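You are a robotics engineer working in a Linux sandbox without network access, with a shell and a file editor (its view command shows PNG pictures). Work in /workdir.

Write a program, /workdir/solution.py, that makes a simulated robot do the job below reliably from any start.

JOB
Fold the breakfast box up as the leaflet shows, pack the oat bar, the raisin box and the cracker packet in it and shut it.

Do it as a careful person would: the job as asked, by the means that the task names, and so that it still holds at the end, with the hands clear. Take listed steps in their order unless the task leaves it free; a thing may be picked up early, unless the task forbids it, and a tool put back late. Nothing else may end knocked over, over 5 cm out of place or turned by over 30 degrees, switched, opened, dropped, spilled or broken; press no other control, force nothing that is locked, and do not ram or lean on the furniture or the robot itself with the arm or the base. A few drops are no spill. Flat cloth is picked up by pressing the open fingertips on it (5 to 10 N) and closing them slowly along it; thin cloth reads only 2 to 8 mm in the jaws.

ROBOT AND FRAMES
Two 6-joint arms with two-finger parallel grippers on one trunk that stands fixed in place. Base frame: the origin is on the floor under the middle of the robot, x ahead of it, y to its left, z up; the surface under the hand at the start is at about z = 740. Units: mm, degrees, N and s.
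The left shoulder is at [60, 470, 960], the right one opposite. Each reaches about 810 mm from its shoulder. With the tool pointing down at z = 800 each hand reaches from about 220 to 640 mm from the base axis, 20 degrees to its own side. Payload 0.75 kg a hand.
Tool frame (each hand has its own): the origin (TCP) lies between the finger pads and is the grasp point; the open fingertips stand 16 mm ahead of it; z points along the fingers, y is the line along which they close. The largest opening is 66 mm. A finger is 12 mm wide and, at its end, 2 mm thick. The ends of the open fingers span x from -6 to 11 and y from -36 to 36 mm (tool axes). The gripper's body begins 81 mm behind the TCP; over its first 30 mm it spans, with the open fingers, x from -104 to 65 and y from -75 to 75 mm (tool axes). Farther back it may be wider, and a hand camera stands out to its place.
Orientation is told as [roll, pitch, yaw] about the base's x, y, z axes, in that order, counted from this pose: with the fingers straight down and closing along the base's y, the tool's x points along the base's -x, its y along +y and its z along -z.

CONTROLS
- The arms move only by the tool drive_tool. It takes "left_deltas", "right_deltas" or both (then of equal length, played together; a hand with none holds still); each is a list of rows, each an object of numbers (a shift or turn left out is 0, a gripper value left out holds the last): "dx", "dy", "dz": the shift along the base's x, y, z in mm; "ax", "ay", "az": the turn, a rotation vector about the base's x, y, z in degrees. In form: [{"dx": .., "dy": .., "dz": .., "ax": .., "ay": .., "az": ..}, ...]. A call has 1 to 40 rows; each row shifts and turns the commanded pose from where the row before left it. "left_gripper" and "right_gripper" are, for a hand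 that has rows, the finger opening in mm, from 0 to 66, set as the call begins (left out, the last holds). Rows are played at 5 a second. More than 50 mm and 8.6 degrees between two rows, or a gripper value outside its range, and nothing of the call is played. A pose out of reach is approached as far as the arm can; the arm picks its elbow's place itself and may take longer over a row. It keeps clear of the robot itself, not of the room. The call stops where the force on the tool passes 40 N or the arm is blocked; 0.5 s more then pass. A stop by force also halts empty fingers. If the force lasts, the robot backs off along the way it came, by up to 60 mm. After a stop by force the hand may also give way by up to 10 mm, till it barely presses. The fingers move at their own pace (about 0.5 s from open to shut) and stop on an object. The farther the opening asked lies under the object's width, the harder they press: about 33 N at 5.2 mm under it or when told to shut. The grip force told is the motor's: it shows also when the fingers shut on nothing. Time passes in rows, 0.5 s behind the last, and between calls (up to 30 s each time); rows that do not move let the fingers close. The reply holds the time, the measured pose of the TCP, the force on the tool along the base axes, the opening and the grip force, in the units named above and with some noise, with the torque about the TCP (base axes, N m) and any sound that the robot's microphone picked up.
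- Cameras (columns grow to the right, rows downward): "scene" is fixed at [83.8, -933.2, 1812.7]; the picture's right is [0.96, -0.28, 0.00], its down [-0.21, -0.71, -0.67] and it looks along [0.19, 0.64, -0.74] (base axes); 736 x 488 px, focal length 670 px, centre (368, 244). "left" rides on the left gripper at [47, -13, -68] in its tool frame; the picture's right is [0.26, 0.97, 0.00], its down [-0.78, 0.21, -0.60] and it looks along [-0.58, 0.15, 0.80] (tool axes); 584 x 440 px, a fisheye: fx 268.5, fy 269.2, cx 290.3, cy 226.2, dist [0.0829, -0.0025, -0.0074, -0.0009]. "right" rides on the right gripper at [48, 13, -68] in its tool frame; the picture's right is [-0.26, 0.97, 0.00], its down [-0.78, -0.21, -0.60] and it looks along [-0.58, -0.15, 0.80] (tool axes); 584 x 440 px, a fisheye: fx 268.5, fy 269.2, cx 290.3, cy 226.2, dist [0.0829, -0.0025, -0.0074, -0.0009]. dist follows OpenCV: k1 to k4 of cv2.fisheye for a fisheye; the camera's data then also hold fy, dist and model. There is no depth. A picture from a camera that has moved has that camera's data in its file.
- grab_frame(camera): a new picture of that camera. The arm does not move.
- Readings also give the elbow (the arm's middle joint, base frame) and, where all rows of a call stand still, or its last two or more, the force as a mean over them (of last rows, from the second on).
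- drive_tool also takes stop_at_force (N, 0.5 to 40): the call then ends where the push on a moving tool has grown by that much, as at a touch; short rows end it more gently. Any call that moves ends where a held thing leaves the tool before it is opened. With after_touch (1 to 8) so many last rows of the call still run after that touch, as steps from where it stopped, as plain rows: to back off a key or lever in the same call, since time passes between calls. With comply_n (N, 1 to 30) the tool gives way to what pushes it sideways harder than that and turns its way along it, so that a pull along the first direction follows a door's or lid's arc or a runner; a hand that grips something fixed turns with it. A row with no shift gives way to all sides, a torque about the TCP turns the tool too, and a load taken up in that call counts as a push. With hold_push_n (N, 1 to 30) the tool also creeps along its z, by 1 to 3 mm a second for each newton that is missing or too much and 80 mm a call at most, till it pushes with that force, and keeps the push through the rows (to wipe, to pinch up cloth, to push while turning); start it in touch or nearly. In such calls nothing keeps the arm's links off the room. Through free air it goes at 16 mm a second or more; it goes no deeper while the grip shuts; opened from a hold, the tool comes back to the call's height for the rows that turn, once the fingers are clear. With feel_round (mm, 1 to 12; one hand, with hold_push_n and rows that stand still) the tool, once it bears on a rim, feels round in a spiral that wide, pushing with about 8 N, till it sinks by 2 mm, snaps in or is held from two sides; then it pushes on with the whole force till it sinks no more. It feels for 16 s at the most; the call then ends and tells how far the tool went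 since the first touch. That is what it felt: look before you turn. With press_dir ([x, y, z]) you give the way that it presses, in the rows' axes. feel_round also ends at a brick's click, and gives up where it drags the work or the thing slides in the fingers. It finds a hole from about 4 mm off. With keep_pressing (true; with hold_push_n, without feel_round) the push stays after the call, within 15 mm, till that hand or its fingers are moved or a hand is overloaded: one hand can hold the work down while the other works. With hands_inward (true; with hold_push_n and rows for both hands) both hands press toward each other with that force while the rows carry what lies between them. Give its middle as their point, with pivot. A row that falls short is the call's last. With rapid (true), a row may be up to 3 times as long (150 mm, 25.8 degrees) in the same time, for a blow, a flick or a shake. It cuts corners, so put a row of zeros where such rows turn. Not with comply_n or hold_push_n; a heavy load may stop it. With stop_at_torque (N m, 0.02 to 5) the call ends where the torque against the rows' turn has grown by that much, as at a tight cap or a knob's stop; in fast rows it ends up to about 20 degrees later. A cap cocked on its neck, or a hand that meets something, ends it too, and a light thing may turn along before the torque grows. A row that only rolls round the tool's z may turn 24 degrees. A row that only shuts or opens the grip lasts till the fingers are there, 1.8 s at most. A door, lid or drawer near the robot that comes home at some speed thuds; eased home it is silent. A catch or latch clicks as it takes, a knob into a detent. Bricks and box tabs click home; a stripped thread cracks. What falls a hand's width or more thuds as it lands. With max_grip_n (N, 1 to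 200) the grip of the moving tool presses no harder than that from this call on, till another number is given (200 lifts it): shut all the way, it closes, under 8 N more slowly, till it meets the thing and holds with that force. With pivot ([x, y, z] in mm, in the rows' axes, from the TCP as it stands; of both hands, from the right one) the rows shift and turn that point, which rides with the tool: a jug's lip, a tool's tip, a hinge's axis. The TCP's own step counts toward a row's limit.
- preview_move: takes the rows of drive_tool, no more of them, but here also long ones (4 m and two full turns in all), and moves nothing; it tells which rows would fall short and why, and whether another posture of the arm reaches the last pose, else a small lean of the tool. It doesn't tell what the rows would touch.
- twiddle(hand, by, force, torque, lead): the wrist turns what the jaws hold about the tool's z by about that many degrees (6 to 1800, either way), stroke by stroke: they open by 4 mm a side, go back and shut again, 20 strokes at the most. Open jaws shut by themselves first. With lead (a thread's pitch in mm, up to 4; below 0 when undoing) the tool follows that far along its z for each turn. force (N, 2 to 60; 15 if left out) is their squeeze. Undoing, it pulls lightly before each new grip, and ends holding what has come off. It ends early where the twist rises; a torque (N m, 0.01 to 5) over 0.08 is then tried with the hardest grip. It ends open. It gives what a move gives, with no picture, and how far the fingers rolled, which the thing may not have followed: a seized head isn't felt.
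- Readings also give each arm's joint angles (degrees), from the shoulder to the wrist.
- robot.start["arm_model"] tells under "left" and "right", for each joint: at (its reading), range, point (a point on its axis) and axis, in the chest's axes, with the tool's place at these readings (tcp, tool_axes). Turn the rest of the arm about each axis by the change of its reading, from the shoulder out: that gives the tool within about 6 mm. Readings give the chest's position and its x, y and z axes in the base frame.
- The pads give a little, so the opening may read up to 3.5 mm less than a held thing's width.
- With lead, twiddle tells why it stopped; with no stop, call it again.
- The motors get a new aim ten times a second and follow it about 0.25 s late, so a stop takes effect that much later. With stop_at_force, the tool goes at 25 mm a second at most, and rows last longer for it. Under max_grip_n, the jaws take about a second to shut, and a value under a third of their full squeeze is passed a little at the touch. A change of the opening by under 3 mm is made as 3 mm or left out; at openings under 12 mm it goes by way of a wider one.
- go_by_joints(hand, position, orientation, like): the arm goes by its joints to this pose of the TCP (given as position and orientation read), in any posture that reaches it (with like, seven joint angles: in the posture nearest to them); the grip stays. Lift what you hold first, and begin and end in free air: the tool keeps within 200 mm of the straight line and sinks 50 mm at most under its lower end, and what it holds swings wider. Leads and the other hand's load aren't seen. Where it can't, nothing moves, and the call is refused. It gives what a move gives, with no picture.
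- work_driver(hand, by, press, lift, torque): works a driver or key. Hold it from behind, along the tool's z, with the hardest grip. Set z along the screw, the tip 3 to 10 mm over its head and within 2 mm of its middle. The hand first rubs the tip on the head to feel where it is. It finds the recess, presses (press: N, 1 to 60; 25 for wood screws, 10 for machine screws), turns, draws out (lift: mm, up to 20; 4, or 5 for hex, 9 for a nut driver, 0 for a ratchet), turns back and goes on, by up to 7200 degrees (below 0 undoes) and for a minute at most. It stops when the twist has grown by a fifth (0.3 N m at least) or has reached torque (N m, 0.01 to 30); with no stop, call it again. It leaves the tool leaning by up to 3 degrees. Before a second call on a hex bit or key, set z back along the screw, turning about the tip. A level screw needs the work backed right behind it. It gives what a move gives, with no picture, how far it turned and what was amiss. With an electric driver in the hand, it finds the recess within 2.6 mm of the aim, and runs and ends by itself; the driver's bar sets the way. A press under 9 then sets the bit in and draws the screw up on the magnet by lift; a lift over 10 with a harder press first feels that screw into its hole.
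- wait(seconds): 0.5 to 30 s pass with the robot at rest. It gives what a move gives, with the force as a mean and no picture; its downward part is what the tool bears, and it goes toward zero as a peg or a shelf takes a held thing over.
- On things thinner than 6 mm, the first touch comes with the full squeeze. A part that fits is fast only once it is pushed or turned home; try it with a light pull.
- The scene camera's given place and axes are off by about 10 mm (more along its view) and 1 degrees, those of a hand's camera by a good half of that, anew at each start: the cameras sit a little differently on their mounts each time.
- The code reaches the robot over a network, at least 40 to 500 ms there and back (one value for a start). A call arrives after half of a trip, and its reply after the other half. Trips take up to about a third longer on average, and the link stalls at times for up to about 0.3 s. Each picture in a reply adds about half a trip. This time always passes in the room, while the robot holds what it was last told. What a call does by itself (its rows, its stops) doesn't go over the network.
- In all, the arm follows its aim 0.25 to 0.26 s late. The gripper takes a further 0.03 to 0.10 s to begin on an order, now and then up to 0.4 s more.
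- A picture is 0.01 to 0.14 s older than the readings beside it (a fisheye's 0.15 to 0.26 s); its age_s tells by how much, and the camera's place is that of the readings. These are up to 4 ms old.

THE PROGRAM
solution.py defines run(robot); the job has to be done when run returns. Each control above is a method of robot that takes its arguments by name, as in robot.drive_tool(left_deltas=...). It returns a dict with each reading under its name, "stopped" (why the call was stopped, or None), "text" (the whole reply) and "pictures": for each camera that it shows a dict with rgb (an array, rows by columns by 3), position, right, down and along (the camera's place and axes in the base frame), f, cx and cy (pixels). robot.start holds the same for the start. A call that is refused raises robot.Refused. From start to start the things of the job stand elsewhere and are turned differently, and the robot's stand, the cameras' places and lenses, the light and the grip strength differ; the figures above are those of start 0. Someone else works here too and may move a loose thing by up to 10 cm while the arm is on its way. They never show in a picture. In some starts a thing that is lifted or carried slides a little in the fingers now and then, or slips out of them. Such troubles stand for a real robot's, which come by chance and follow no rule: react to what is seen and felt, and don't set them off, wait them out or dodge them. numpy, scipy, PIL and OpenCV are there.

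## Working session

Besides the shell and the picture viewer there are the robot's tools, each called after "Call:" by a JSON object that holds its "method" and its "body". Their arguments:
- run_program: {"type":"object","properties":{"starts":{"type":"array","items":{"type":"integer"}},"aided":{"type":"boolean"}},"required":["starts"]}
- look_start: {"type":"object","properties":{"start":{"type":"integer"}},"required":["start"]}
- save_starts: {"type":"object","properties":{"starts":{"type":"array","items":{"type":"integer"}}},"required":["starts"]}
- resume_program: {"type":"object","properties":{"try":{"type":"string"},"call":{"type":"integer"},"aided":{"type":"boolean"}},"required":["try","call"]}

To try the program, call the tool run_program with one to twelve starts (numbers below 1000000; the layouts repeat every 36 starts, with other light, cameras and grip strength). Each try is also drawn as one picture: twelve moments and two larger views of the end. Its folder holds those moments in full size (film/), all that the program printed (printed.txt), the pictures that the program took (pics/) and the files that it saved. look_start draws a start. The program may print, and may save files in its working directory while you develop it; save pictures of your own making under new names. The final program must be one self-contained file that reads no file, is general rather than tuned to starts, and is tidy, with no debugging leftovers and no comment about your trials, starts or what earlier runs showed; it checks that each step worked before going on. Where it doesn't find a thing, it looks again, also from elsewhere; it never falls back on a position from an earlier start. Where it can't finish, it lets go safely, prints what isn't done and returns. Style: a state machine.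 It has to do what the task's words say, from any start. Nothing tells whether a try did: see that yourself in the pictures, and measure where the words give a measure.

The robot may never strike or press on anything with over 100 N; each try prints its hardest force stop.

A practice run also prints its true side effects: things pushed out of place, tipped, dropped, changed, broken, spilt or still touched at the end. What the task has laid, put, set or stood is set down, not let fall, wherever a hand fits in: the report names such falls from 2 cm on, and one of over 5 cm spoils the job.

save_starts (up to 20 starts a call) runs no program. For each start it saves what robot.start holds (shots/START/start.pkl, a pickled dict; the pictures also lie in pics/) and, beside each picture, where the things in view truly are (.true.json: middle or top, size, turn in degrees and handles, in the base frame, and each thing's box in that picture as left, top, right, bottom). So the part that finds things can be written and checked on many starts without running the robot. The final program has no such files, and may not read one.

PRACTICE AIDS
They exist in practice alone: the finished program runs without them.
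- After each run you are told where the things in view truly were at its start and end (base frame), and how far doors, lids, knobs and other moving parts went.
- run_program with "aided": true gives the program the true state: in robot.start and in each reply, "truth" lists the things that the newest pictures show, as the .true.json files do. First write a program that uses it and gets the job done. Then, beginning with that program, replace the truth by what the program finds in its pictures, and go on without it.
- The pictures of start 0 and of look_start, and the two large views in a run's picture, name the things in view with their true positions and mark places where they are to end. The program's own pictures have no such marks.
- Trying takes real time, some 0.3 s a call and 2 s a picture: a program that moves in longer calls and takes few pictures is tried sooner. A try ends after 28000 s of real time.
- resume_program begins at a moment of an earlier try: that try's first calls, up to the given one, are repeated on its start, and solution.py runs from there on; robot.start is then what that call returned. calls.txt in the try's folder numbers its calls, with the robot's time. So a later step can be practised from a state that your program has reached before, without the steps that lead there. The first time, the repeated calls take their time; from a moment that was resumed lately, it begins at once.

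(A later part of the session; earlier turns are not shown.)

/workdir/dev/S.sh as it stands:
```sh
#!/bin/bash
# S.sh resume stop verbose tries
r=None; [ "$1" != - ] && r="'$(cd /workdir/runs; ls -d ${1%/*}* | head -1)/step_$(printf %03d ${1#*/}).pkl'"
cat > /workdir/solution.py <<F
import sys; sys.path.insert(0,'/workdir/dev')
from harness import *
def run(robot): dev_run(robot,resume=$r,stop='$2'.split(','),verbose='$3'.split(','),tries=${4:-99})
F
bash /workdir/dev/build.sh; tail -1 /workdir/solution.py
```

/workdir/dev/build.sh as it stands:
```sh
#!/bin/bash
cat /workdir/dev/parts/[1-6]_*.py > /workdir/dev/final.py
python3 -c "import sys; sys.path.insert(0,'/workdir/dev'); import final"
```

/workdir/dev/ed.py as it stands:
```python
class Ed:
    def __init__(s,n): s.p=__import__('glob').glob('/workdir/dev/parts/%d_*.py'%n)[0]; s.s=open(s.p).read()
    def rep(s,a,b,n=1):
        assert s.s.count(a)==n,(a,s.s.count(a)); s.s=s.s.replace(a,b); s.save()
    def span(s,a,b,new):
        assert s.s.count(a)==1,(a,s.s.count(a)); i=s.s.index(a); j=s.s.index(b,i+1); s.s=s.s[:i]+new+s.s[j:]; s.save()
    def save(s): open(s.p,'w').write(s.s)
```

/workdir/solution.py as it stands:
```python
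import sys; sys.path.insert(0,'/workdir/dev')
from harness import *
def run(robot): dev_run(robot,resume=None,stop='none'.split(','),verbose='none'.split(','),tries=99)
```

Call:
{"method": "run_program", "body": {"starts": [6,13,3], "aided": true}}

```text
start 6: the program ran to its end; ended at 1167 s after 605 calls; force stops 1, the hardest at 40 N; side effects: none; picture: runs/113_start6/film.png
truly, at the start (base frame, mm): breakfast box middle [475.0, -259.0, 741.0], turned -159.0 degrees; oat bar middle [328.0, 59.0, 750.0], turned 82.0 degrees; breakfast box inside top [475.0, -261.0, 743.0], turned -159.0 degrees; raisin box middle [482.0, 128.0, 749.0], turned 49.0 degrees; cracker packet middle [625.0, 79.0, 750.0], turned 120.0 degrees; breakfast box right side middle [362.0, -303.0, 741.0], turned to 0.0 degrees (shut 90.0, open 0.0); breakfast box right front ear middle [316.0, -185.0, 741.0], turned to -0.0 degrees (shut 90.0, open 0.0); breakfast box right back ear middle [408.0, -420.0, 741.0], turned to 0.0 degrees (shut 90.0, open 0.0); breakfast box front wall middle [429.0, -142.0, 741.0], turned to -0.0 degrees (shut 90.0, open 0.0); breakfast box back wall middle [521.0, -376.0, 741.0], turned to -0.0 degrees (shut 90.0, open 0.0); breakfast box wall top middle [419.0, -117.0, 741.0], turned to 0.0 degrees (shut 90.0, open 0.0); breakfast box inner wall middle [409.0, -92.0, 741.0], turned to 0.0 degrees (shut 90.0, open 0.0); breakfast box left side middle [587.0, -215.0, 741.0], turned to 0.0 degrees (shut 90.0, open 0.0); breakfast box right lid wing middle [463.0, -532.0, 741.0], turned to 0.0 degrees (shut 90.0, open 0.0); breakfast box left front ear middle [541.0, -97.0, 741.0], turned to -0.0 degrees (shut 90.0, open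 0.0); breakfast box left back ear middle [633.0, -332.0, 741.0], turned to 0.0 degrees (shut 90.0, open 0.0)
truly, at the end (base frame, mm): breakfast box inside top [372.0, 182.0, 743.0], turned -180.0 degrees; breakfast box wall top middle [371.0, 282.0, 790.0], turned to 80.8 degrees (shut 90.0, open 0.0); breakfast box front wall middle [371.0, 286.0, 766.0], turned to 89.5 degrees (shut 90.0, open 0.0); breakfast box inner wall middle [371.0, 279.0, 767.0], turned to 98.3 degrees (shut 90.0, open 0.0); breakfast box lid flap middle [371.0, 274.0, 763.0], turned to 85.3 degrees (shut 90.0, open 0.0); breakfast box back wall middle [372.0, 81.0, 766.0], turned to 87.5 degrees (shut 90.0, open 0.0); breakfast box lid middle [372.0, 177.0, 786.0], turned to 94.4 degrees (shut 90.0, open 0.0); breakfast box left side middle [468.0, 184.0, 766.0], turned to 89.8 degrees (shut 90.0, open 0.0); breakfast box right side middle [276.0, 183.0, 766.0], turned to 91.5 degrees (shut 90.0, open 0.0); breakfast box right lid wing middle [279.0, 179.0, 767.0], turned to 89.1 degrees (shut 90.0, open 0.0)
truly, parts that move: breakfast box right side turns from 90 (shut) to 0 (open) degrees: 0 at the start, 0 to 161.6 on the way, 91.5 at the end; breakfast box right front ear turns from 90 (shut) to 0 (open) degrees: -0 at the start, -78.8 to 164.9 on the way, 89.6 at the end; breakfast box right back ear turns from 90 (shut) to 0 (open) degrees: 0 at the start, -78.9 to 167.5 on the way, 89.5 at the end; breakfast box front wall turns from 90 (shut) to 0 (open) degrees: -0 at the start, -0.2 to 90.6 on the way, 89.5 at the end; breakfast box back wall turns from 90 (shut) to 0 (open) degrees: -0 at the start, -0.8 to 90.5 on the way, 87.5 at the end; breakfast box wall top turns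 from 90 (shut) to 0 (open) degrees: 0 at the start, -0.2 to 103.9 on the way, 80.8 at the end; breakfast box inner wall turns from 90 (shut) to 0 (open) degrees: 0 at the start, -0.1 to 110.9 on the way, 98.3 at the end; breakfast box left side turns from 90 (shut) to 0 (open) degrees: 0 at the start, 0 to 160.2 on the way, 89.8 at the end
Setback at moving the packets aside: the oat bar is not in the fingers
Setback at the side walls: stopped in row 1 (right hand): the force on the tool passed its limit at 40 N (the readings are from after the stop); the commanded pose is now the measured one
The box is folded, packed and shut.

start 13: the program ran to its end; ended at 1126 s after 614 calls; force stops 1, the hardest at 40 N; side effects: none; picture: runs/113_start13/film.png
truly, at the start (base frame, mm): breakfast box middle [478.0, -175.0, 741.0], turned -161.0 degrees; oat bar middle [555.0, 387.0, 750.0], turned 158.0 degrees; breakfast box inside top [479.0, -177.0, 743.0], turned -161.0 degrees; raisin box middle [468.0, 212.0, 749.0], turned -141.0 degrees; cracker packet middle [613.0, 109.0, 750.0], turned -17.0 degrees; breakfast box front wall middle [438.0, -56.0, 741.0], turned to -0.0 degrees (shut 90.0, open 0.0); breakfast box right front ear middle [323.0, -93.0, 741.0], turned to -0.0 degrees (shut 90.0, open 0.0); breakfast box right side middle [364.0, -214.0, 741.0], turned to 0.0 degrees (shut 90.0, open 0.0); breakfast box wall top middle [429.0, -30.0, 741.0], turned to -0.0 degrees (shut 90.0, open 0.0); breakfast box inner wall middle [420.0, -5.0, 741.0], turned to 0.0 degrees (shut 90.0, open 0.0); breakfast box left front ear middle [551.0, -16.0, 741.0], turned to -0.0 degrees (shut 90.0, open 0.0); breakfast box left side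 middle [592.0, -136.0, 741.0], turned to 0.0 degrees (shut 90.0, open 0.0); breakfast box back wall middle [519.0, -294.0, 741.0], turned to -0.0 degrees (shut 90.0, open 0.0); breakfast box right back ear middle [404.0, -332.0, 741.0], turned to 0.0 degrees (shut 90.0, open 0.0); breakfast box left back ear middle [632.0, -255.0, 741.0], turned to 0.0 degrees (shut 90.0, open 0.0); breakfast box lid middle [557.0, -408.0, 741.0], turned to 0.0 degrees (shut 90.0, open 0.0)
truly, at the end (base frame, mm): breakfast box wall top middle [383.0, 275.0, 790.0], turned to 80.1 degrees (shut 90.0, open 0.0); breakfast box front wall middle [383.0, 278.0, 766.0], turned to 89.5 degrees (shut 90.0, open 0.0); breakfast box inner wall middle [383.0, 271.0, 767.0], turned to 98.9 degrees (shut 90.0, open 0.0); breakfast box back wall middle [377.0, 74.0, 766.0], turned to 87.5 degrees (shut 90.0, open 0.0); breakfast box lid middle [380.0, 170.0, 786.0], turned to 94.4 degrees (shut 90.0, open 0.0); breakfast box left side middle [476.0, 174.0, 766.0], turned to 90.8 degrees (shut 90.0, open 0.0); breakfast box right side middle [284.0, 180.0, 766.0], turned to 90.8 degrees (shut 90.0, open 0.0)
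truly, parts that move: breakfast box front wall turns from 90 (shut) to 0 (open) degrees: -0 at the start, -0.1 to 90.6 on the way, 89.5 at the end; breakfast box right front ear turns from 90 (shut) to 0 (open) degrees: -0 at the start, -78.9 to 163.8 on the way, 89.6 at the end; breakfast box right side turns from 90 (shut) to 0 (open) degrees: 0 at the start, 0 to 161.7 on the way, 90.8 at the end; breakfast box wall top turns from 90 (shut) to 0 (open) degrees: -0 at the start, -1 to 98.4 on the way, 80.1 at the end; breakfast box inner wall turns from 90 (shut) to 0 (open) degrees: 0 at the start, 0 to 110.8 on the way, 98.9 at the end; breakfast box left front ear turns from 90 (shut) to 0 (open) degrees: -0 at the start, -76.5 to 164.2 on the way, 89.6 at the end; breakfast box left side turns from 90 (shut) to 0 (open) degrees: 0 at the start, 0 to 160.5 on the way, 90.8 at the end; breakfast box back wall turns from 90 (shut) to 0 (open) degrees: -0 at the start, -0.7 to 90.5 on the way, 87.5 at the end
Setback at the side walls: stopped in row 2 (right hand): the force on the tool passed its limit at 40 N (the readings are from after the stop); the commanded pose is now the measured one
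The box is folded, packed and shut.

start 3: the program ran to its end; ended at 1312 s after 635 calls; force stops 0; side effects: none; picture: runs/113_start3/film.png
truly, at the start (base frame, mm): breakfast box middle [464.0, -266.0, 741.0], turned -172.0 degrees; oat bar middle [506.0, 202.0, 750.0], turned 112.0 degrees; breakfast box inside top [464.0, -268.0, 743.0], turned -172.0 degrees; raisin box middle [305.0, 15.0, 749.0], turned -134.0 degrees; cracker packet middle [364.0, 107.0, 750.0], turned -175.0 degrees; breakfast box right side middle [344.0, -284.0, 741.0], turned to 0.0 degrees (shut 90.0, open 0.0); breakfast box right front ear middle [326.0, -158.0, 741.0], turned to -0.0 degrees (shut 90.0, open 0.0); breakfast box front wall middle [445.0, -142.0, 741.0], turned to -0.0 degrees (shut 90.0, open 0.0); breakfast box right back ear middle [363.0, -408.0, 741.0], turned to 0.0 degrees (shut 90.0, open 0.0); breakfast box back wall middle [482.0, -391.0, 741.0], turned to -0.0 degrees (shut 90.0, open 0.0); breakfast box wall top middle [441.0, -115.0, 741.0], turned to 0.0 degrees (shut 90.0, open 0.0); breakfast box inner wall middle [438.0, -88.0, 741.0], turned to 0.0 degrees (shut 90.0, open 0.0); breakfast box left side middle [583.0, -249.0, 741.0], turned to 0.0 degrees (shut 90.0, open 0.0); breakfast box left front ear middle [564.0, -123.0, 741.0], turned to -0.0 degrees (shut 90.0, open 0.0); breakfast box left back ear middle [601.0, -373.0, 741.0], turned to 0.0 degrees (shut 90.0, open 0.0); breakfast box right lid wing middle [390.0, -529.0, 741.0], turned to 0.0 degrees (shut 90.0, open 0.0)
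truly, at the end (base frame, mm): breakfast box wall top middle [389.0, 259.0, 790.0], turned to 80.2 degrees (shut 90.0, open 0.0); breakfast box front wall middle [389.0, 262.0, 766.0], turned to 89.5 degrees (shut 90.0, open 0.0); breakfast box inner wall middle [389.0, 255.0, 767.0], turned to 98.8 degrees (shut 90.0, open 0.0); breakfast box back wall middle [379.0, 58.0, 766.0], turned to 87.5 degrees (shut 90.0, open 0.0); breakfast box lid middle [384.0, 154.0, 786.0], turned to 94.4 degrees (shut 90.0, open 0.0); breakfast box right side middle [288.0, 166.0, 766.0], turned to 91.4 degrees (shut 90.0, open 0.0); breakfast box left side middle [480.0, 156.0, 766.0], turned to 90.4 degrees (shut 90.0, open 0.0); breakfast box right lid wing middle [292.0, 161.0, 767.0], turned to 89.5 degrees (shut 90.0, open 0.0)
truly, parts that move: breakfast box right side turns from 90 (shut) to 0 (open) degrees: 0 at the start, 0 to 161.5 on the way, 91.4 at the end; breakfast box right front ear turns from 90 (shut) to 0 (open) degrees: -0 at the start, -78.9 to 164.8 on the way, 89.6 at the end; breakfast box front wall turns from 90 (shut) to 0 (open) degrees: -0 at the start, -0.2 to 90.6 on the way, 89.5 at the end; breakfast box right back ear turns from 90 (shut) to 0 (open) degrees: 0 at the start, -78.9 to 168.9 on the way, 89.6 at the end; breakfast box back wall turns from 90 (shut) to 0 (open) degrees: -0 at the start, -0.6 to 90.5 on the way, 87.5 at the end; breakfast box wall top turns from 90 (shut) to 0 (open) degrees: 0 at the start, -0.8 to 101.4 on the way, 80.2 at the end; breakfast box inner wall turns from 90 (shut) to 0 (open) degrees: 0 at the start, -0.1 to 110.8 on the way, 98.8 at the end; breakfast box left side turns from 90 (shut) to 0 (open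) degrees: 0 at the start, 0 to 160.9 on the way, 90.4 at the end
The box is folded, packed and shut.
```

```bash
cd /workdir; bash dev/C.sh 113 | sed 's/ ERR\[[^]]*\]//g'; grep -n -B12 -A12 'not in the fingers' runs/113_start6/log.txt | cut -c1-200
```

```text
== 113_start13
move_packet:r:b (34) move_box drag_blank (44) move_box drag_blank (54) (72) nip:n:s (84) nip:n:s (95) sweep:n:s STOP120:r40N let_go (128) move_box (140) nip:f:s (152) sweep:f:s (186) move_box (198) ear:f:f:b:e (216) ear:f:f:f:e (234) move_box (246) ear:n:n:b:e (264) ear:n:n:f:e (282) move_box (294) nip:i (305 inner 8) break_wall_top (325 front 33) lock_front "337 heard: click, click" (343 front 90 inner 99) move_box (361) break_back_wall (377 lid -2) raise_back_wall (389 lid -1) move_box (401) start_wing:n (418 lid -1 nw 15 fs 91) wing:n sweep:n:w (446 lid -1 nw 96 fs 91) move_box (458) start_wing:f (475 lid -2 fw 16) wing:f sweep:f:w (511 lid -2 fw 99) tuck (525 lid -1 tuck 60 ns 91 fw 99) move_packet:o:b (543) move_packet:r:b (561) move_packet:c:p nudge_packet:c:p (573) move_packet:c:p (591) shut_lid (614 lid 94 tuck 72/85 fw 99) 
  !!The box is folded, packed and shut. END 614 t 1125.8
== 113_start3
move_packet:c:p move_packet:r:b move_packet:o:b (74) move_box drag_blank (84) move_box drag_blank (94) (112) nip:n:s (123) nip:n:s (134) sweep:n:s (166) move_box (178) nip:f:s (190) nip:f:s (202) move_box (214) sweep:f:s (248) ear:f:f:b:e (266) ear:f:f:f:e (284) move_box (296) ear:n:n:b:e (314) ear:n:n:f:e (332) move_box (344) nip:i (356 inner 10) break_wall_top (376 front 30) lock_front "388 heard: click, click" (394 front 90 top 71/80 inner 99) move_box (412) break_back_wall (428 lid -2) raise_back_wall (440 lid -1) start_wing:n (457 lid -1 nw 17) wing:n sweep:n:w (487 lid -1 nw 90) start_wing:f (504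 lid -2 nw 90 fw 16) wing:f sweep:f:w (540 lid -1 nw 90 fw 100) tuck (557 lid -1 tuck 58 ns 91 fw 100) move_packet:o:b (576 fw 100) move_packet:r:b (594) move_packet:c:p (612) shut_lid (635 lid 94 tuck 85) 
  !!The box is folded, packed and shut. END 635 t 1310.3
== 113_start6
move_packet:o:b 
  !!Setback at moving the packets aside: the oat bar is not in the fingers let_go move_packet:o:b move_packet:r:b (67) move_box drag_blank (77) move_box drag_blank (87) (105) nip:n:s (116) nip:n:s (127) sweep:n:s STOP150:r40N let_go (157) move_box (169) nip:f:s (181) sweep:f:s (215) ear:f:f:b:e (233) ear:f:f:f:e (251) move_box (263) ear:n:n:b:e (281) ear:n:n:f:e (299) move_box (311) nip:i (322 inner 11) break_wall_top (342 front 28) lock_front "358 heard: click, click" (364 front 90 top 70/80 inner 98) move_box (382) break_back_wall (398 lid -2) raise_back_wall (410 lid -1) start_wing:n (427 lid -1 nw 17) wing:n sweep:n:w (454 lid -1 nw 89) start_wing:f (471 lid -2 nw 89 fw 16) wing:f sweep:f:w (503 lid -2 nw 89 fw 97) tuck (517 lid -2 tuck 56 fw 97) move_packet:o:b (535 tuck 56) move_packet:r:b (553 tuck 56) move_packet:c:p nudge_packet:c:p (564 tuck 56) move_packet:c:p (582 tuck 56) shut_lid (605 lid 94 tuck 85) 
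  !!The box is folded, packed and shut. END 605 t 1166.0
1-FIND_BOX 0
2-MAKE_ROOM 12
3-  packets 14 oat [330 64 82]e[1.8 5.1 0.4]
4-  packets 16 oat [333 62 81]e[5.3 3.0 -0.6]
5-  packets 18
6-  packets 20 rai [485 127 49]e[2.5 -0.8 -0.2] cra [635 72 299]e[9.9 -6.7 -0.7]
7-  packets 22 rai [486 131 48]e[4.0 3.0 -0.9]
8-  packets 24 oat [333 61 81]e[4.8 2.2 -0.7]
9-  > move_packet oat bar
10-  packets 27 oat [334 61 82]e[17.1 38 -0.9]
11:PRINT Setback at moving the packets aside: the oat bar is not in the fingers
12-  > let_go
13-MAKE_ROOM 34
14-  packets 36 oat [317 -8.0 262]e[12.0 5.4 -1.1]
15-  > move_packet oat bar
16-  packets 39 oat [310 -11.0 82]e[5.4 1.7 -1.1]
17-  packets 49 oat [370 354 180]e[4.0 3.5 -0.6]
18-MAKE_ROOM 49
19-  packets 51 rai [486 131 49]e[4.2 3.4 -0.1]
20-  > move_packet raisin box
21-  packets 54 rai [482 129 48]e[0.4 1.2 -0.8]
22-  packets 64 rai [478 355 362]e[2.0 3.7 0.9]
23-MAKE_ROOM 64
```

View /workdir/runs/113_start6/film.png

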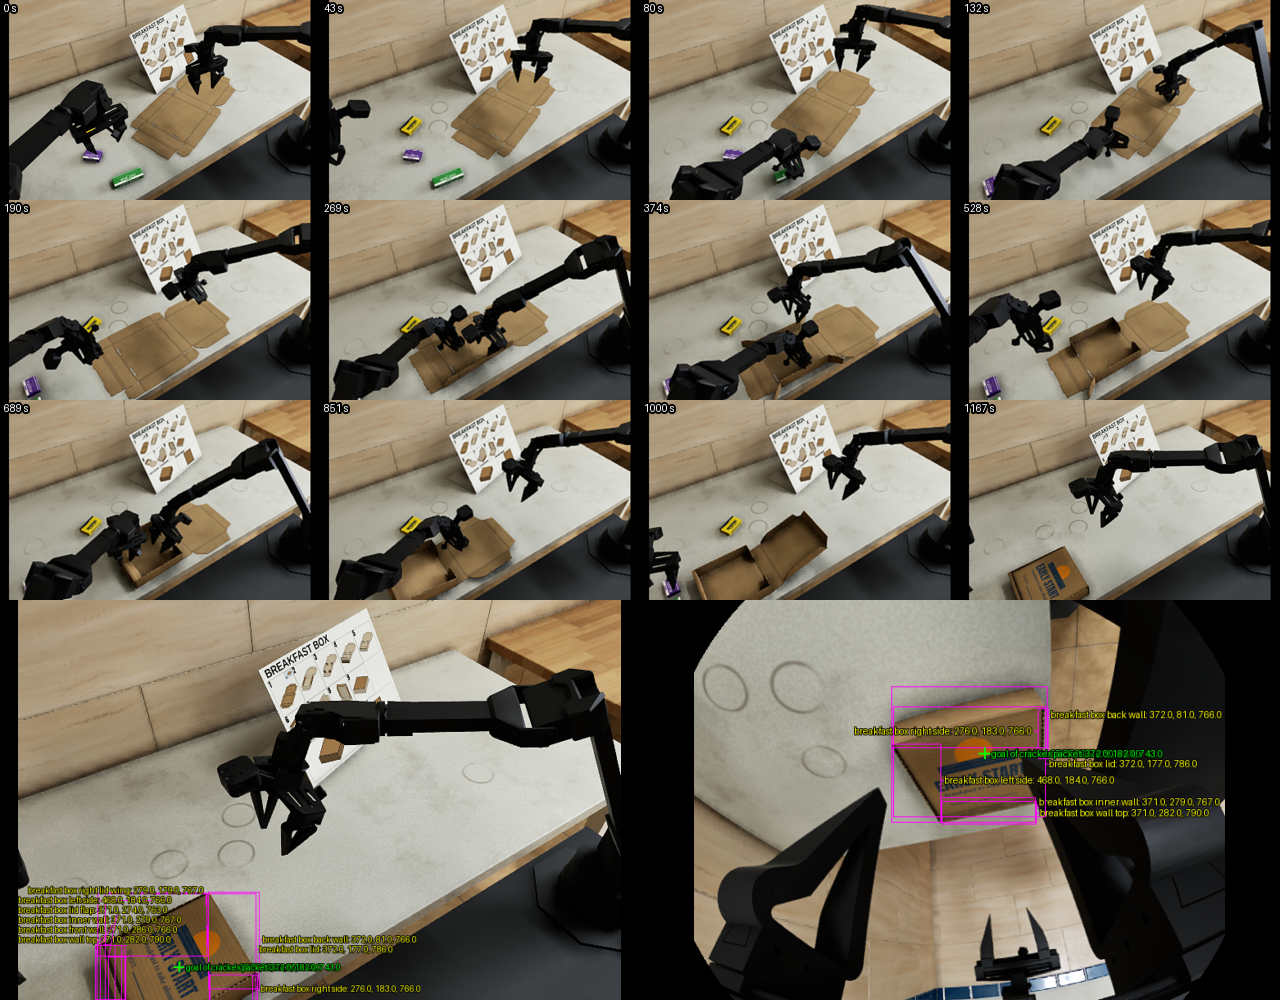

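```bash
cd /workdir; grep -n -B6 -A6 'STOP' runs/113_start6/log.txt | cut -c1-220; grep -n -B6 -A6 'STOP' runs/113_start13/log.txt | cut -c1-220; sed -n 128,156p runs/113_start6/calls.txt | cut -c1-260; ls runs/113_start6 | grep step | head -20
```

```text
37-SIDE_WALLS 113
38-  survey 116 t227 [404 -58 2.5] err [1.6 2.9 -0.2]  0/0 ns 6/(9.8)
39-  > nip right near side
40-SIDE_WALLS 124
41-  survey 127 t247 [408 -58 2.5] err [1.8 2.5 -0.3]  0/0 ns 13/(19.1)
42-  > sweep near side
43:   STOP 150 stopped in row 1 (right hand): the force on the tool passed its limit at 40 N (the readings are from after the stop); the commanded pose is now the me
44-PRINT Setback at the side walls: stopped in row 1 (right hand): the force on the tool passed its limit at 40 N (the readings are from after the stop); the commanded pose is now the measured one
45-  > let_go
46-SIDE_WALLS 154
47-  survey 157 t287 [427 -65 3.7] err [1.6 2.7 -0.4]  0/0 ns 95/(92.9) nfe -42/-41.0 nbe -41/-41.1
48-  > move_box
49-SIDE_WALLS 166
26-SIDE_WALLS 81
27-  survey 84 t157 [422 -44 1.4] err [-2.0 5.6 0.3]  0/0 ns 7/(9.4)
28-  > nip right near side
29-SIDE_WALLS 92
30-  survey 95 t176 [425 -45 1.4] err [-2.3 5.4 0.3]  0/0 ns 18/(19.8)
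31-  > sweep near side
32:   STOP 120 stopped in row 2 (right hand): the force on the tool passed its limit at 40 N (the readings are from after the stop); the commanded pose is now the me
33-PRINT Setback at the side walls: stopped in row 2 (right hand): the force on the tool passed its limit at 40 N (the readings are from after the stop); the commanded pose is now the measured one
34-  > let_go
35-SIDE_WALLS 124
36-  survey 128 t217 [446 -45 4.5] err [-2.3 5.7 0.3]  0/0 ns 95/(93.3) nfe -44/-41.5 nbe -40/-41.6
37-  > move_box
38-SIDE_WALLS 137
128 251.2 s drive_tool
129 251.4 s grab_frame
130 253.1 s drive_tool
131 254.2 s drive_tool
132 256.9 s drive_tool
133 258.7 s drive_tool
134 260.0 s drive_tool
135 261.5 s drive_tool
136 262.9 s drive_tool
137 263.9 s drive_tool
138 265.4 s drive_tool
139 266.4 s drive_tool
140 267.4 s drive_tool
141 268.9 s drive_tool
142 269.9 s drive_tool
143 270.8 s drive_tool
144 272.1 s drive_tool
145 273.5 s drive_tool
146 274.6 s drive_tool
147 275.8 s drive_tool
148 276.9 s drive_tool
149 277.8 s drive_tool
150 279.2 s drive_tool
151 280.4 s drive_tool
152 282.3 s drive_tool
153 283.5 s drive_tool
154 285.2 s drive_tool
155 287.7 s drive_tool
156 288.0 s grab_frame
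step_000.pkl
step_012.pkl
step_034.pkl
step_049.pkl
step_064.pkl
step_074.pkl
step_084.pkl
step_102.pkl
step_113.pkl
step_124.pkl
step_154.pkl
step_166.pkl
step_178.pkl
step_212.pkl
step_215.pkl
step_230.pkl
step_248.pkl
step_260.pkl
step_278.pkl
step_296.pkl
```

```bash
cd /workdir; bash dev/S.sh 113_start6/124 ears sweep,hold_down 99; grep -l 'STOP' runs/1{04,11}_*/log.txt | head; grep -B1 'STOP' runs/1{04,11}_*/log.txt | cut -c1-170
```

```text
def run(robot): dev_run(robot,resume='113_start6/step_124.pkl',stop='ears'.split(','),verbose='sweep,hold_down'.split(','),tries=99)
runs/104_start5/log.txt
runs/104_start6/log.txt
runs/111_start16/log.txt
runs/111_start18/log.txt
runs/111_start19/log.txt
runs/104_start5/log.txt-  packets 612 rai [537 393 352]e[2.8 -0.5 1.0]
runs/104_start5/log.txt:   STOP 616 stopped in row 5 (left hand): the held thing left the tool; the commanded pose is now the measured one
--
runs/104_start6/log.txt-  > lock_front
runs/104_start6/log.txt:   STOP 348 stopped in row 2 (left hand): the force on the tool passed its limit at 40 N (the readings are from after the stop); the commanded pos
--
runs/104_start6/log.txt-  > lock_front
runs/104_start6/log.txt:   STOP 365 stopped in row 2 (left hand): the force on the tool passed its limit at 44 N (the readings are from after the stop); the commanded pos
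--
runs/104_start6/log.txt-  > lock_front
runs/104_start6/log.txt:   STOP 408 stopped in row 2 (left hand): the force on the tool passed its limit at 43 N (the readings are from after the stop); the commanded pos
--
runs/104_start6/log.txt-  > lock_front
runs/104_start6/log.txt:   STOP 425 stopped in row 2 (left hand): the force on the tool passed its limit at 43 N (the readings are from after the stop); the commanded pos
--
runs/111_start16/log.txt-  > nip right near side
runs/111_start16/log.txt:   STOP 115 stopped in row 6 (right hand): the force on the tool passed its limit at 40 N (the readings are from after the stop); the commanded p
--
runs/111_start18/log.txt-  > nip right near side
runs/111_start18/log.txt:   STOP 116 stopped in row 6 (right hand): the force on the tool passed its limit at 40 N (the readings are from after the stop); the commanded p
--
runs/111_start19/log.txt-  packets 522 oat [249 378 13.0]e[-5.1 -0.5 0.2]
runs/111_start19/log.txt:   STOP 526 stopped in row 4 (left hand): the held thing left the tool; the commanded pose is now the measured one
```

Call:
{"method": "resume_program", "body": {"try": "runs/113_start6", "call": 124, "aided": true}}

```text
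start 6: the program ran to its end; ended at 376 s after 88 calls; force stops 0; side effects: none; picture: runs/114_start6/film.png
truly, at the start (base frame, mm): breakfast box middle [475.0, -259.0, 741.0], turned -159.0 degrees; oat bar middle [328.0, 59.0, 750.0], turned 82.0 degrees; breakfast box inside top [475.0, -261.0, 743.0], turned -159.0 degrees; raisin box middle [482.0, 128.0, 749.0], turned 49.0 degrees; cracker packet middle [625.0, 79.0, 750.0], turned 120.0 degrees; breakfast box right side middle [362.0, -303.0, 741.0], turned to 0.0 degrees (shut 90.0, open 0.0); breakfast box right front ear middle [316.0, -185.0, 741.0], turned to -0.0 degrees (shut 90.0, open 0.0); breakfast box right back ear middle [408.0, -420.0, 741.0], turned to 0.0 degrees (shut 90.0, open 0.0); breakfast box front wall middle [429.0, -142.0, 741.0], turned to -0.0 degrees (shut 90.0, open 0.0); breakfast box back wall middle [521.0, -376.0, 741.0], turned to -0.0 degrees (shut 90.0, open 0.0); breakfast box wall top middle [419.0, -117.0, 741.0], turned to 0.0 degrees (shut 90.0, open 0.0); breakfast box inner wall middle [409.0, -92.0, 741.0], turned to 0.0 degrees (shut 90.0, open 0.0); breakfast box left side middle [587.0, -215.0, 741.0], turned to 0.0 degrees (shut 90.0, open 0.0); breakfast box right lid wing middle [463.0, -532.0, 741.0], turned to 0.0 degrees (shut 90.0, open 0.0); breakfast box left front ear middle [541.0, -97.0, 741.0], turned to -0.0 degrees (shut 90.0, open 0.0); breakfast box left back ear middle [633.0, -332.0, 741.0], turned to 0.0 degrees (shut 90.0, open 0.0)
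truly, at the end (base frame, mm): breakfast box middle [365.0, -55.0, 741.0], turned 179.0 degrees; oat bar middle [366.0, 351.0, 750.0], turned -179.0 degrees; breakfast box inside top [365.0, -57.0, 743.0], turned 179.0 degrees; raisin box middle [476.0, 351.0, 749.0], turned 1.0 degrees; cracker packet middle [625.0, 79.0, 750.0], turned 120.0 degrees; breakfast box inner wall middle [367.0, 125.0, 742.0], turned to 0.1 degrees (shut 90.0, open 0.0); breakfast box wall top middle [367.0, 98.0, 742.0], turned to -0.1 degrees (shut 90.0, open 0.0); breakfast box back wall middle [364.0, -181.0, 741.0], turned to -0.0 degrees (shut 90.0, open 0.0); breakfast box lid middle [363.0, -302.0, 741.0], turned to 0.0 degrees (shut 90.0, open 0.0); breakfast box front wall middle [367.0, 70.0, 742.0], turned to 0.1 degrees (shut 90.0, open 0.0); breakfast box left back ear middle [477.0, -176.0, 765.0], turned to -37.3 degrees (shut 90.0, open 0.0); breakfast box right front ear middle [251.0, 66.0, 766.0], turned to -41.4 degrees (shut 90.0, open 0.0); breakfast box left front ear middle [481.0, 65.0, 765.0], turned to -37.2 degrees (shut 90.0, open 0.0); breakfast box right back ear middle [250.0, -173.0, 765.0], turned to -41.5 degrees (shut 90.0, open 0.0); breakfast box left lid wing middle [474.0, -306.0, 742.0], turned to 0.3 degrees (shut 90.0, open 0.0); breakfast box right lid wing middle [252.0, -304.0, 742.0], turned to 0.3 degrees (shut 90.0, open 0.0)
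truly, parts that move: breakfast box right side turns from 90 (shut) to 0 (open) degrees: 0 at the start, 0 to 161.6 on the way, 90 at the end; breakfast box right front ear turns from 90 (shut) to 0 (open) degrees: -0 at the start, -78.9 to -0 on the way, -41.4 at the end; breakfast box right back ear turns from 90 (shut) to 0 (open) degrees: 0 at the start, -78.9 to 0.2 on the way, -41.5 at the end; breakfast box front wall turns from 90 (shut) to 0 (open) degrees: -0 at the start, -0.1 to 0.7 on the way, 0.1 at the end; breakfast box back wall turns from 90 (shut) to 0 (open) degrees: -0 at the start, -0.2 to 0.7 on the way, -0 at the end; breakfast box wall top turns from 90 (shut) to 0 (open) degrees: 0 at the start, -0.2 to 0 on the way, -0.1 at the end; breakfast box inner wall turns from 90 (shut) to 0 (open) degrees: 0 at the start, 0 to 0.2 on the way, 0.1 at the end; breakfast box left side turns from 90 (shut) to 0 (open) degrees: 0 at the start, 0 to 160.6 on the way, 89.4 at the end
```

```bash
cd /workdir; cut -c1-200 runs/114_start6/log.txt | head -80
```

```text
SIDE_WALLS 124
  survey 127 t247 [408 -59 2.5] err [2.1 2.3 -0.4]  0/0 ns 13/(19.1)
    hold_down:5 128 l [36 -4.4 73] e [-0.5 -1.4 0.3] F [1, -2, 3] w40 ns=19.1 nfe=0.0 nbe=0.2 406.0 -61.0
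    hold_down:7 130 l [34 -3.0 13.4] e [-1.9 -0.0 -1.5] F [-8, 9, 3] w40 ns=19.1 nfe=0.0 nbe=0.2 406.0 -61.0
    hold_down:8 131 l [34 -2.3 5.4] e [-1.6 0.7 -0.5] F [-5, 6, 18] w40 ns=19.1 nfe=0.0 nbe=0.2 407.0 -61.0
  > sweep near side
    sweep:17 132 r [-127 -37 67] e [-2.2 0.2 -0.1] F [0, 0, 4] w60 ns=19.1 nfe=0.0 nbe=0.2 407.0 -62.0
    sweep:18 133 r [-123 -38 15.5] e [-0.3 -0.1 -0.0] F [0, 1, 4] w60 ns=19.1 nfe=0.0 nbe=0.2 407.0 -62.0
    sweep:19 134 r [-119 -37 4.1] e [0.9 0.9 0.7] F [-2, -3, 2] w60 ns=19.1 nfe=0.0 nbe=0.2 407.0 -62.0
    sweep:21 135 r [-110 -36 5.7] e [1.7 1.7 2.2] F [-10, -9, 5] w61 ns=18.3 nfe=0.0 nbe=0.2 407.0 -62.0
    sweep:23 136 r [-104 -36 19.2] e [1.5 1.6 -2.5] F [-3, 1, -9] w60 ns=36.1 nfe=0.0 nbe=0.2 408.0 -62.0
    sweep:23 137 r [-103 -36 20] e [1.9 1.1 -1.6] F [0, 3, -11] w60 ns=37.4 nfe=0.0 nbe=0.2 408.0 -62.0
    sweep:23 138 r [-93 -37 30] e [-5.6 0.7 -5.4] F [-5, -2, -8] w61 ns=54.0 nfe=0.0 nbe=0.2 408.0 -63.0
    sweep:23 139 r [-88 -37 33] e [-0.9 0.9 -2.7] F [-1, 2, -6] w61 ns=60.4 nfe=0.0 nbe=0.2 408.0 -63.0
    sweep:23 140 r [-68 -36 42] e [-3.3 1.8 -2.1] F [-11, -8, 0] w61 ns=87.3 nfe=0.0 nbe=0.2 409.0 -62.0
    sweep:23 141 r [-67 -35 44] e [-2.1 2.4 -0.1] F [-10, -7, -2] w60 ns=89.2 nfe=0.0 nbe=0.2 409.0 -63.0
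    sweep:23 142 r [-65 -35 45] e [-0.3 2.3 0.6] F [-10, -5, -1] w60 ns=91.6 nfe=0.0 nbe=0.2 409.0 -63.0
    sweep:23 143 r [-47 -36 41] e [1.1 1.5 0.8] F [-8, -6, 5] w60 ns=118.6 nfe=0.0 nbe=0.2 409.0 -63.0
    sweep:23 144 r [-37 -36 33] e [0.0 1.4 1.7] F [-9, -7, 10] w60 ns=136.3 nfe=-2.4 nbe=-2.3 409.0 -63.0
    sweep:23 145 r [-32 -36 28] e [-1.7 1.7 6.9] F [-13, -13, 24] w61 ns=145.7 nfe=-21.7 nbe=-21.6 409.0 -63.0
    sweep:23 146 r [-30 -36 24] e [0.4 1.7 2.8] F [-5, -6, 20] w60 ns=152.6 nfe=-46.9 nbe=-46.8 409.0 -63.0
    sweep:23 147 r [-29 -36 20] e [2.1 1.5 -0.7] F [-5, -3, 14] w60 ns=159.2 nfe=-72.3 nbe=-72.3 409.0 -63.0
    sweep:23 148 r [-28 -36 18.6] e [-0.1 1.6 6.6] F [-9, -8, 28] w60 ns=161.3 nfe=-78.7 nbe=-78.7 409.0 -63.0
    sweep:23 149 r [-28 -36 18.2] e [0.2 1.6 6.2] F [-10, -10, 32] w60 ns=161.6 nfe=-78.9 nbe=-78.9 409.0 -63.0
    sweep:23 150 r [-28 -36 18.1] e [0.3 1.7 6.2] F [-12, -11, 31] w60 ns=161.6 nfe=-78.9 nbe=-78.9 409.0 -63.0
    sweep:25 151 r [-91 -38 77] e [1.0 -0.2 0.2] F [5, 6, -4] w60 ns=92.7 nfe=-41.6 nbe=-41.6 409.0 -63.0
SIDE_WALLS 152
  survey 155 t285 [407 -57 3.1] err [1.0 2.6 -0.3]  0/0 ns 95/(92.6) nfe -42/-41.6 nbe -41/-41.6
  > move_box
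SIDE_WALLS 164
  survey 167 t309 [378 -47 1.7] err [1.1 2.8 -0.3]  0/0
  > nip right far side
SIDE_WALLS 176
  survey 179 t332 [370 -51 1.1] err [1.3 3.2 -0.4]  0/0 fs 10/(10.8)
    hold_down:5 180 l [-43 -44 73] e [-2.6 -0.5 0.8] F [-2, 3, 2] w40 fs=10.8 ffe=0.2 fbe=0.1 369.0 -54.0
    hold_down:7 182 l [-42 -43 15.3] e [-2.3 -0.3 0.7] F [0, 0, 3] w40 fs=10.8 ffe=0.2 fbe=0.1 369.0 -54.0
    hold_down:8 183 l [-42 -42 5.7] e [-2.2 1.3 0.1] F [-2, 3, 20] w39 fs=10.8 ffe=0.2 fbe=0.1 369.0 -54.0
  > sweep far side
    sweep:17 184 r [123 -79 67] e [-1.4 -0.4 0.3] F [-10, -6, 3] w60 fs=10.8 ffe=0.2 fbe=0.1 369.0 -55.0
    sweep:18 185 r [123 -78 17.3] e [0.1 0.4 1.9] F [1, 0, 3] w60 fs=10.8 ffe=0.2 fbe=0.1 369.0 -55.0
    sweep:19 186 r [120 -79 4.7] e [0.3 -0.2 1.2] F [1, 1, 4] w60 fs=10.8 ffe=0.2 fbe=0.1 369.0 -55.0
    sweep:21 187 r [112 -80 5.3] e [0.0 -1.1 1.8] F [6, 2, -2] w61 fs=10.8 ffe=0.2 fbe=0.1 369.0 -55.0
    sweep:23 188 r [107 -82 16.1] e [1.6 -3.9 -5.6] F [16, 7, -7] w61 fs=24.1 ffe=0.2 fbe=0.1 368.0 -56.0
    sweep:23 189 r [105 -83 18.2] e [0.3 -4.0 -3.5] F [16, 7, -8] w61 fs=26.8 ffe=0.2 fbe=0.1 368.0 -57.0
    sweep:23 190 r [105 -83 18.5] e [0.2 -4.1 -3.3] F [12, 3, -8] w61 fs=27.2 ffe=0.2 fbe=0.1 368.0 -57.0
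    sweep:23 191 r [92 -87 32] e [4.7 -8.6 -4.1] F [14, 4, -4] w62 fs=47.0 ffe=0.2 fbe=0.1 366.0 -59.0
    sweep:23 192 r [91 -87 32] e [4.0 -8.0 -3.4] F [15, 3, -5] w61 fs=48.0 ffe=0.2 fbe=0.1 366.0 -59.0
    sweep:23 193 r [90 -86 33] e [3.2 -7.2 -2.5] F [10, -2, -5] w61 fs=49.8 ffe=0.2 fbe=0.1 366.0 -59.0
    sweep:23 194 r [63 -84 41] e [-1.3 -5.1 -3.4] F [14, 5, -2] w61 fs=86.4 ffe=0.2 fbe=0.1 366.0 -59.0
    sweep:23 195 r [63 -83 41] e [-1.6 -4.8 -3.5] F [15, 4, -3] w61 fs=87.1 ffe=0.2 fbe=0.1 366.0 -59.0
    sweep:23 196 r [63 -83 41] e [-1.7 -4.7 -3.4] F [7, -3, -5] w61 fs=87.1 ffe=0.2 fbe=0.1 366.0 -59.0
    sweep:23 197 r [44 -83 37] e [-4.0 -4.4 -3.2] F [11, 4, 3] w60 fs=119.8 ffe=0.2 fbe=0.1 366.0 -59.0
    sweep:23 198 r [44 -82 36] e [-3.5 -3.9 -3.4] F [6, 1, 2] w60 fs=119.3 ffe=0.2 fbe=0.1 366.0 -59.0
    sweep:23 199 r [46 -82 37] e [-2.1 -3.2 -3.2] F [5, 0, -1] w60 fs=116.8 ffe=0.2 fbe=0.1 366.0 -59.0
    sweep:23 200 r [38 -81 30] e [0.2 -2.9 -0.9] F [11, 5, 1] w60 fs=134.2 ffe=-0.1 fbe=-0.1 366.0 -59.0
    sweep:23 201 r [37 -81 30] e [-0.0 -2.8 -1.0] F [5, 0, 0] w61 fs=134.2 ffe=-0.1 fbe=-0.2 366.0 -59.0
    sweep:23 202 r [38 -81 26] e [7.0 -2.2 5.3] F [6, 0, 16] w60 fs=137.7 ffe=-4.8 fbe=-4.8 366.0 -59.0
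    sweep:23 203 r [36 -81 25] e [5.5 -2.3 4.0] F [6, 1, 17] w60 fs=141.5 ffe=-13.3 fbe=-13.2 366.0 -59.0
    sweep:23 204 r [36 -81 24] e [4.8 -2.3 2.9] F [8, 1, 18] w60 fs=143.7 ffe=-19.3 fbe=-19.2 366.0 -59.0
    sweep:23 205 r [35 -81 22] e [7.2 -2.3 10.2] F [-2, -5, 29] w59 fs=147.4 ffe=-28.7 fbe=-28.7 366.0 -59.0
    sweep:23 206 r [34 -80 20] e [6.2 -2.1 8.2] F [-1, -5, 32] w59 fs=151.7 ffe=-44.1 fbe=-44.0 366.0 -59.0
    sweep:23 207 r [32 -80 16.3] e [4.2 -2.1 4.3] F [-2, -6, 29] w60 fs=160.6 ffe=-76.6 fbe=-76.6 366.0 -59.0
    sweep:25 208 r [93 -78 73] e [1.3 0.3 -3.9] F [1, 2, -5] w60 fs=89.4 ffe=-37.2 fbe=-37.3 366.0 -59.0
SIDE_WALLS 209
  survey 212 t375 [367 -52 -0.9] err [1.5 3.5 -0.3]  0/0 fs 90/(89.4) ffe -38/-37.2 fbe -38/-37.3
END 212 t 375.1
```

```bash
cd /workdir/dev; cat > /tmp/e.py <<'EOF'
import sys; sys.path.insert(0,'/workdir/dev')
from ed import Ed
r=Ed(5)
r.rep('''        """Raise the push till the hand is at its goal."""''','''        """Raise the push till the hand is at its goal, or bears on something that does not yield."""''')
r.rep('''            if np.linalg.norm(miss) > 3:
                jacobian''','''            if np.linalg.norm(miss) > 3 and np.linalg.norm(arm.force) < 34:
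                jacobian''')
EOF
python3 /tmp/e.py && bash build.sh && cp final.py ../solution.py
```

```text
(no output)
```

Call:
{"method": "run_program", "body": {"starts": [0,14]}}

```text
start 0: the program ran to its end; ended at 1037 s after 600 calls; force stops 0; side effects: none; picture: runs/115_start0/film.png
truly, at the start (base frame, mm): breakfast box middle [345.0, -91.0, 741.0], turned 156.0 degrees; oat bar middle [238.0, 213.0, 750.0], turned -72.0 degrees; breakfast box inside top [344.0, -93.0, 743.0], turned 156.0 degrees; raisin box middle [384.0, 201.0, 749.0], turned -80.0 degrees; cracker packet middle [501.0, 196.0, 750.0], turned 21.0 degrees; breakfast box right side middle [235.0, -41.0, 741.0], turned to 0.0 degrees (shut 90.0, open 0.0); breakfast box front wall middle [397.0, 23.0, 741.0], turned to -0.0 degrees (shut 90.0, open 0.0); breakfast box back wall middle [293.0, -206.0, 741.0], turned to -0.0 degrees (shut 90.0, open 0.0); breakfast box left side middle [455.0, -141.0, 741.0], turned to 0.0 degrees (shut 90.0, open 0.0); breakfast box wall top middle [408.0, 48.0, 741.0], turned to 0.0 degrees (shut 90.0, open 0.0); breakfast box right front ear middle [288.0, 75.0, 741.0], turned to -0.0 degrees (shut 90.0, open 0.0); breakfast box right back ear middle [183.0, -155.0, 741.0], turned to 0.0 degrees (shut 90.0, open 0.0); breakfast box inner wall middle [419.0, 73.0, 741.0], turned to 0.0 degrees (shut 90.0, open 0.0); breakfast box left front ear middle [507.0, -25.0, 741.0], turned to -0.0 degrees (shut 90.0, open 0.0); breakfast box left back ear middle [403.0, -255.0, 741.0], turned to 0.0 degrees (shut 90.0, open 0.0); breakfast box lid middle [243.0, -315.0, 741.0], turned to 0.0 degrees (shut 90.0, open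 0.0)
truly, at the end (base frame, mm): breakfast box wall top middle [373.0, 277.0, 790.0], turned to 80.4 degrees (shut 90.0, open 0.0); breakfast box front wall middle [373.0, 281.0, 766.0], turned to 89.5 degrees (shut 90.0, open 0.0); breakfast box inner wall middle [373.0, 274.0, 767.0], turned to 98.7 degrees (shut 90.0, open 0.0); breakfast box back wall middle [373.0, 76.0, 766.0], turned to 87.5 degrees (shut 90.0, open 0.0); breakfast box lid middle [373.0, 172.0, 786.0], turned to 94.4 degrees (shut 90.0, open 0.0); breakfast box left side middle [469.0, 179.0, 766.0], turned to 90.5 degrees (shut 90.0, open 0.0); breakfast box right side middle [277.0, 179.0, 766.0], turned to 91.2 degrees (shut 90.0, open 0.0); leaflet middle [682.0, -252.0, 873.0], turned -86.0 degrees
truly, parts that move: breakfast box right side turns from 90 (shut) to 0 (open) degrees: 0 at the start, 0 to 161.2 on the way, 91.2 at the end; breakfast box front wall turns from 90 (shut) to 0 (open) degrees: -0 at the start, -0.2 to 90.6 on the way, 89.5 at the end; breakfast box back wall turns from 90 (shut) to 0 (open) degrees: -0 at the start, -0.7 to 90.5 on the way, 87.5 at the end; breakfast box left side turns from 90 (shut) to 0 (open) degrees: 0 at the start, 0 to 160.9 on the way, 90.5 at the end; breakfast box wall top turns from 90 (shut) to 0 (open) degrees: 0 at the start, -0.2 to 98.2 on the way, 80.4 at the end; breakfast box right front ear turns from 90 (shut) to 0 (open) degrees: -0 at the start, -78.9 to 164.1 on the way, 89.6 at the end; breakfast box right back ear turns from 90 (shut) to 0 (open) degrees: 0 at the start, -78.9 to 166.2 on the way, 89.5 at the end; breakfast box inner wall turns from 90 (shut) to 0 (open) degrees: 0 at the start, 0 to 111.1 on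 the way, 98.7 at the end
The box is folded, packed and shut.

start 14: the program ran to its end; ended at 1153 s after 654 calls; force stops 0; side effects: none; picture: runs/115_start14/film.png
truly, at the start (base frame, mm): breakfast box middle [341.0, -52.0, 741.0], turned -161.0 degrees; oat bar middle [404.0, 244.0, 750.0], turned 15.0 degrees; breakfast box inside top [342.0, -53.0, 743.0], turned -161.0 degrees; raisin box middle [527.0, 162.0, 749.0], turned 107.0 degrees; cracker packet middle [219.0, 286.0, 750.0], turned -151.0 degrees; breakfast box right side middle [227.0, -91.0, 741.0], turned to 0.0 degrees (shut 90.0, open 0.0); breakfast box right front ear middle [186.0, 30.0, 741.0], turned to -0.0 degrees (shut 90.0, open 0.0); breakfast box front wall middle [300.0, 67.0, 741.0], turned to -0.0 degrees (shut 90.0, open 0.0); breakfast box right back ear middle [268.0, -209.0, 741.0], turned to 0.0 degrees (shut 90.0, open 0.0); breakfast box back wall middle [382.0, -170.0, 741.0], turned to -0.0 degrees (shut 90.0, open 0.0); breakfast box wall top middle [291.0, 93.0, 741.0], turned to -0.0 degrees (shut 90.0, open 0.0); breakfast box inner wall middle [282.0, 119.0, 741.0], turned to 0.0 degrees (shut 90.0, open 0.0); breakfast box left side middle [455.0, -12.0, 741.0], turned to 0.0 degrees (shut 90.0, open 0.0); breakfast box left front ear middle [413.0, 108.0, 741.0], turned to -0.0 degrees (shut 90.0, open 0.0); breakfast box left back ear middle [496.0, -131.0, 741.0], turned to 0.0 degrees (shut 90.0, open 0.0); breakfast box right lid wing middle [318.0, -324.0, 741.0], turned to 0.0 degrees (shut 90.0, open 0.0)
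truly, at the end (base frame, mm): breakfast box wall top middle [376.0, 274.0, 790.0], turned to 80.5 degrees (shut 90.0, open 0.0); breakfast box front wall middle [376.0, 277.0, 766.0], turned to 89.5 degrees (shut 90.0, open 0.0); breakfast box inner wall middle [376.0, 270.0, 767.0], turned to 98.6 degrees (shut 90.0, open 0.0); breakfast box back wall middle [373.0, 73.0, 766.0], turned to 87.5 degrees (shut 90.0, open 0.0); breakfast box lid middle [374.0, 168.0, 786.0], turned to 94.4 degrees (shut 90.0, open 0.0); breakfast box left side middle [470.0, 174.0, 766.0], turned to 91.0 degrees (shut 90.0, open 0.0); breakfast box right side middle [278.0, 177.0, 766.0], turned to 91.4 degrees (shut 90.0, open 0.0); leaflet middle [700.0, -139.0, 873.0], turned -77.0 degrees
truly, parts that move: breakfast box right side turns from 90 (shut) to 0 (open) degrees: 0 at the start, 0 to 161 on the way, 91.4 at the end; breakfast box right front ear turns from 90 (shut) to 0 (open) degrees: -0 at the start, -78.5 to 164.1 on the way, 89.6 at the end; breakfast box front wall turns from 90 (shut) to 0 (open) degrees: -0 at the start, -0.2 to 90.6 on the way, 89.5 at the end; breakfast box right back ear turns from 90 (shut) to 0 (open) degrees: 0 at the start, -78.5 to 165.9 on the way, 89.5 at the end; breakfast box back wall turns from 90 (shut) to 0 (open) degrees: -0 at the start, -0.4 to 90.5 on the way, 87.5 at the end; breakfast box wall top turns from 90 (shut) to 0 (open) degrees: -0 at the start, -0.2 to 102.5 on the way, 80.5 at the end; breakfast box inner wall turns from 90 (shut) to 0 (open) degrees: 0 at the start, 0 to 111.1 on the way, 98.6 at the end; breakfast box left side turns from 90 (shut) to 0 (open) degrees: 0 at the start, 0 to 160.7 on the way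, 91 at the end
The box is folded, packed and shut.
```

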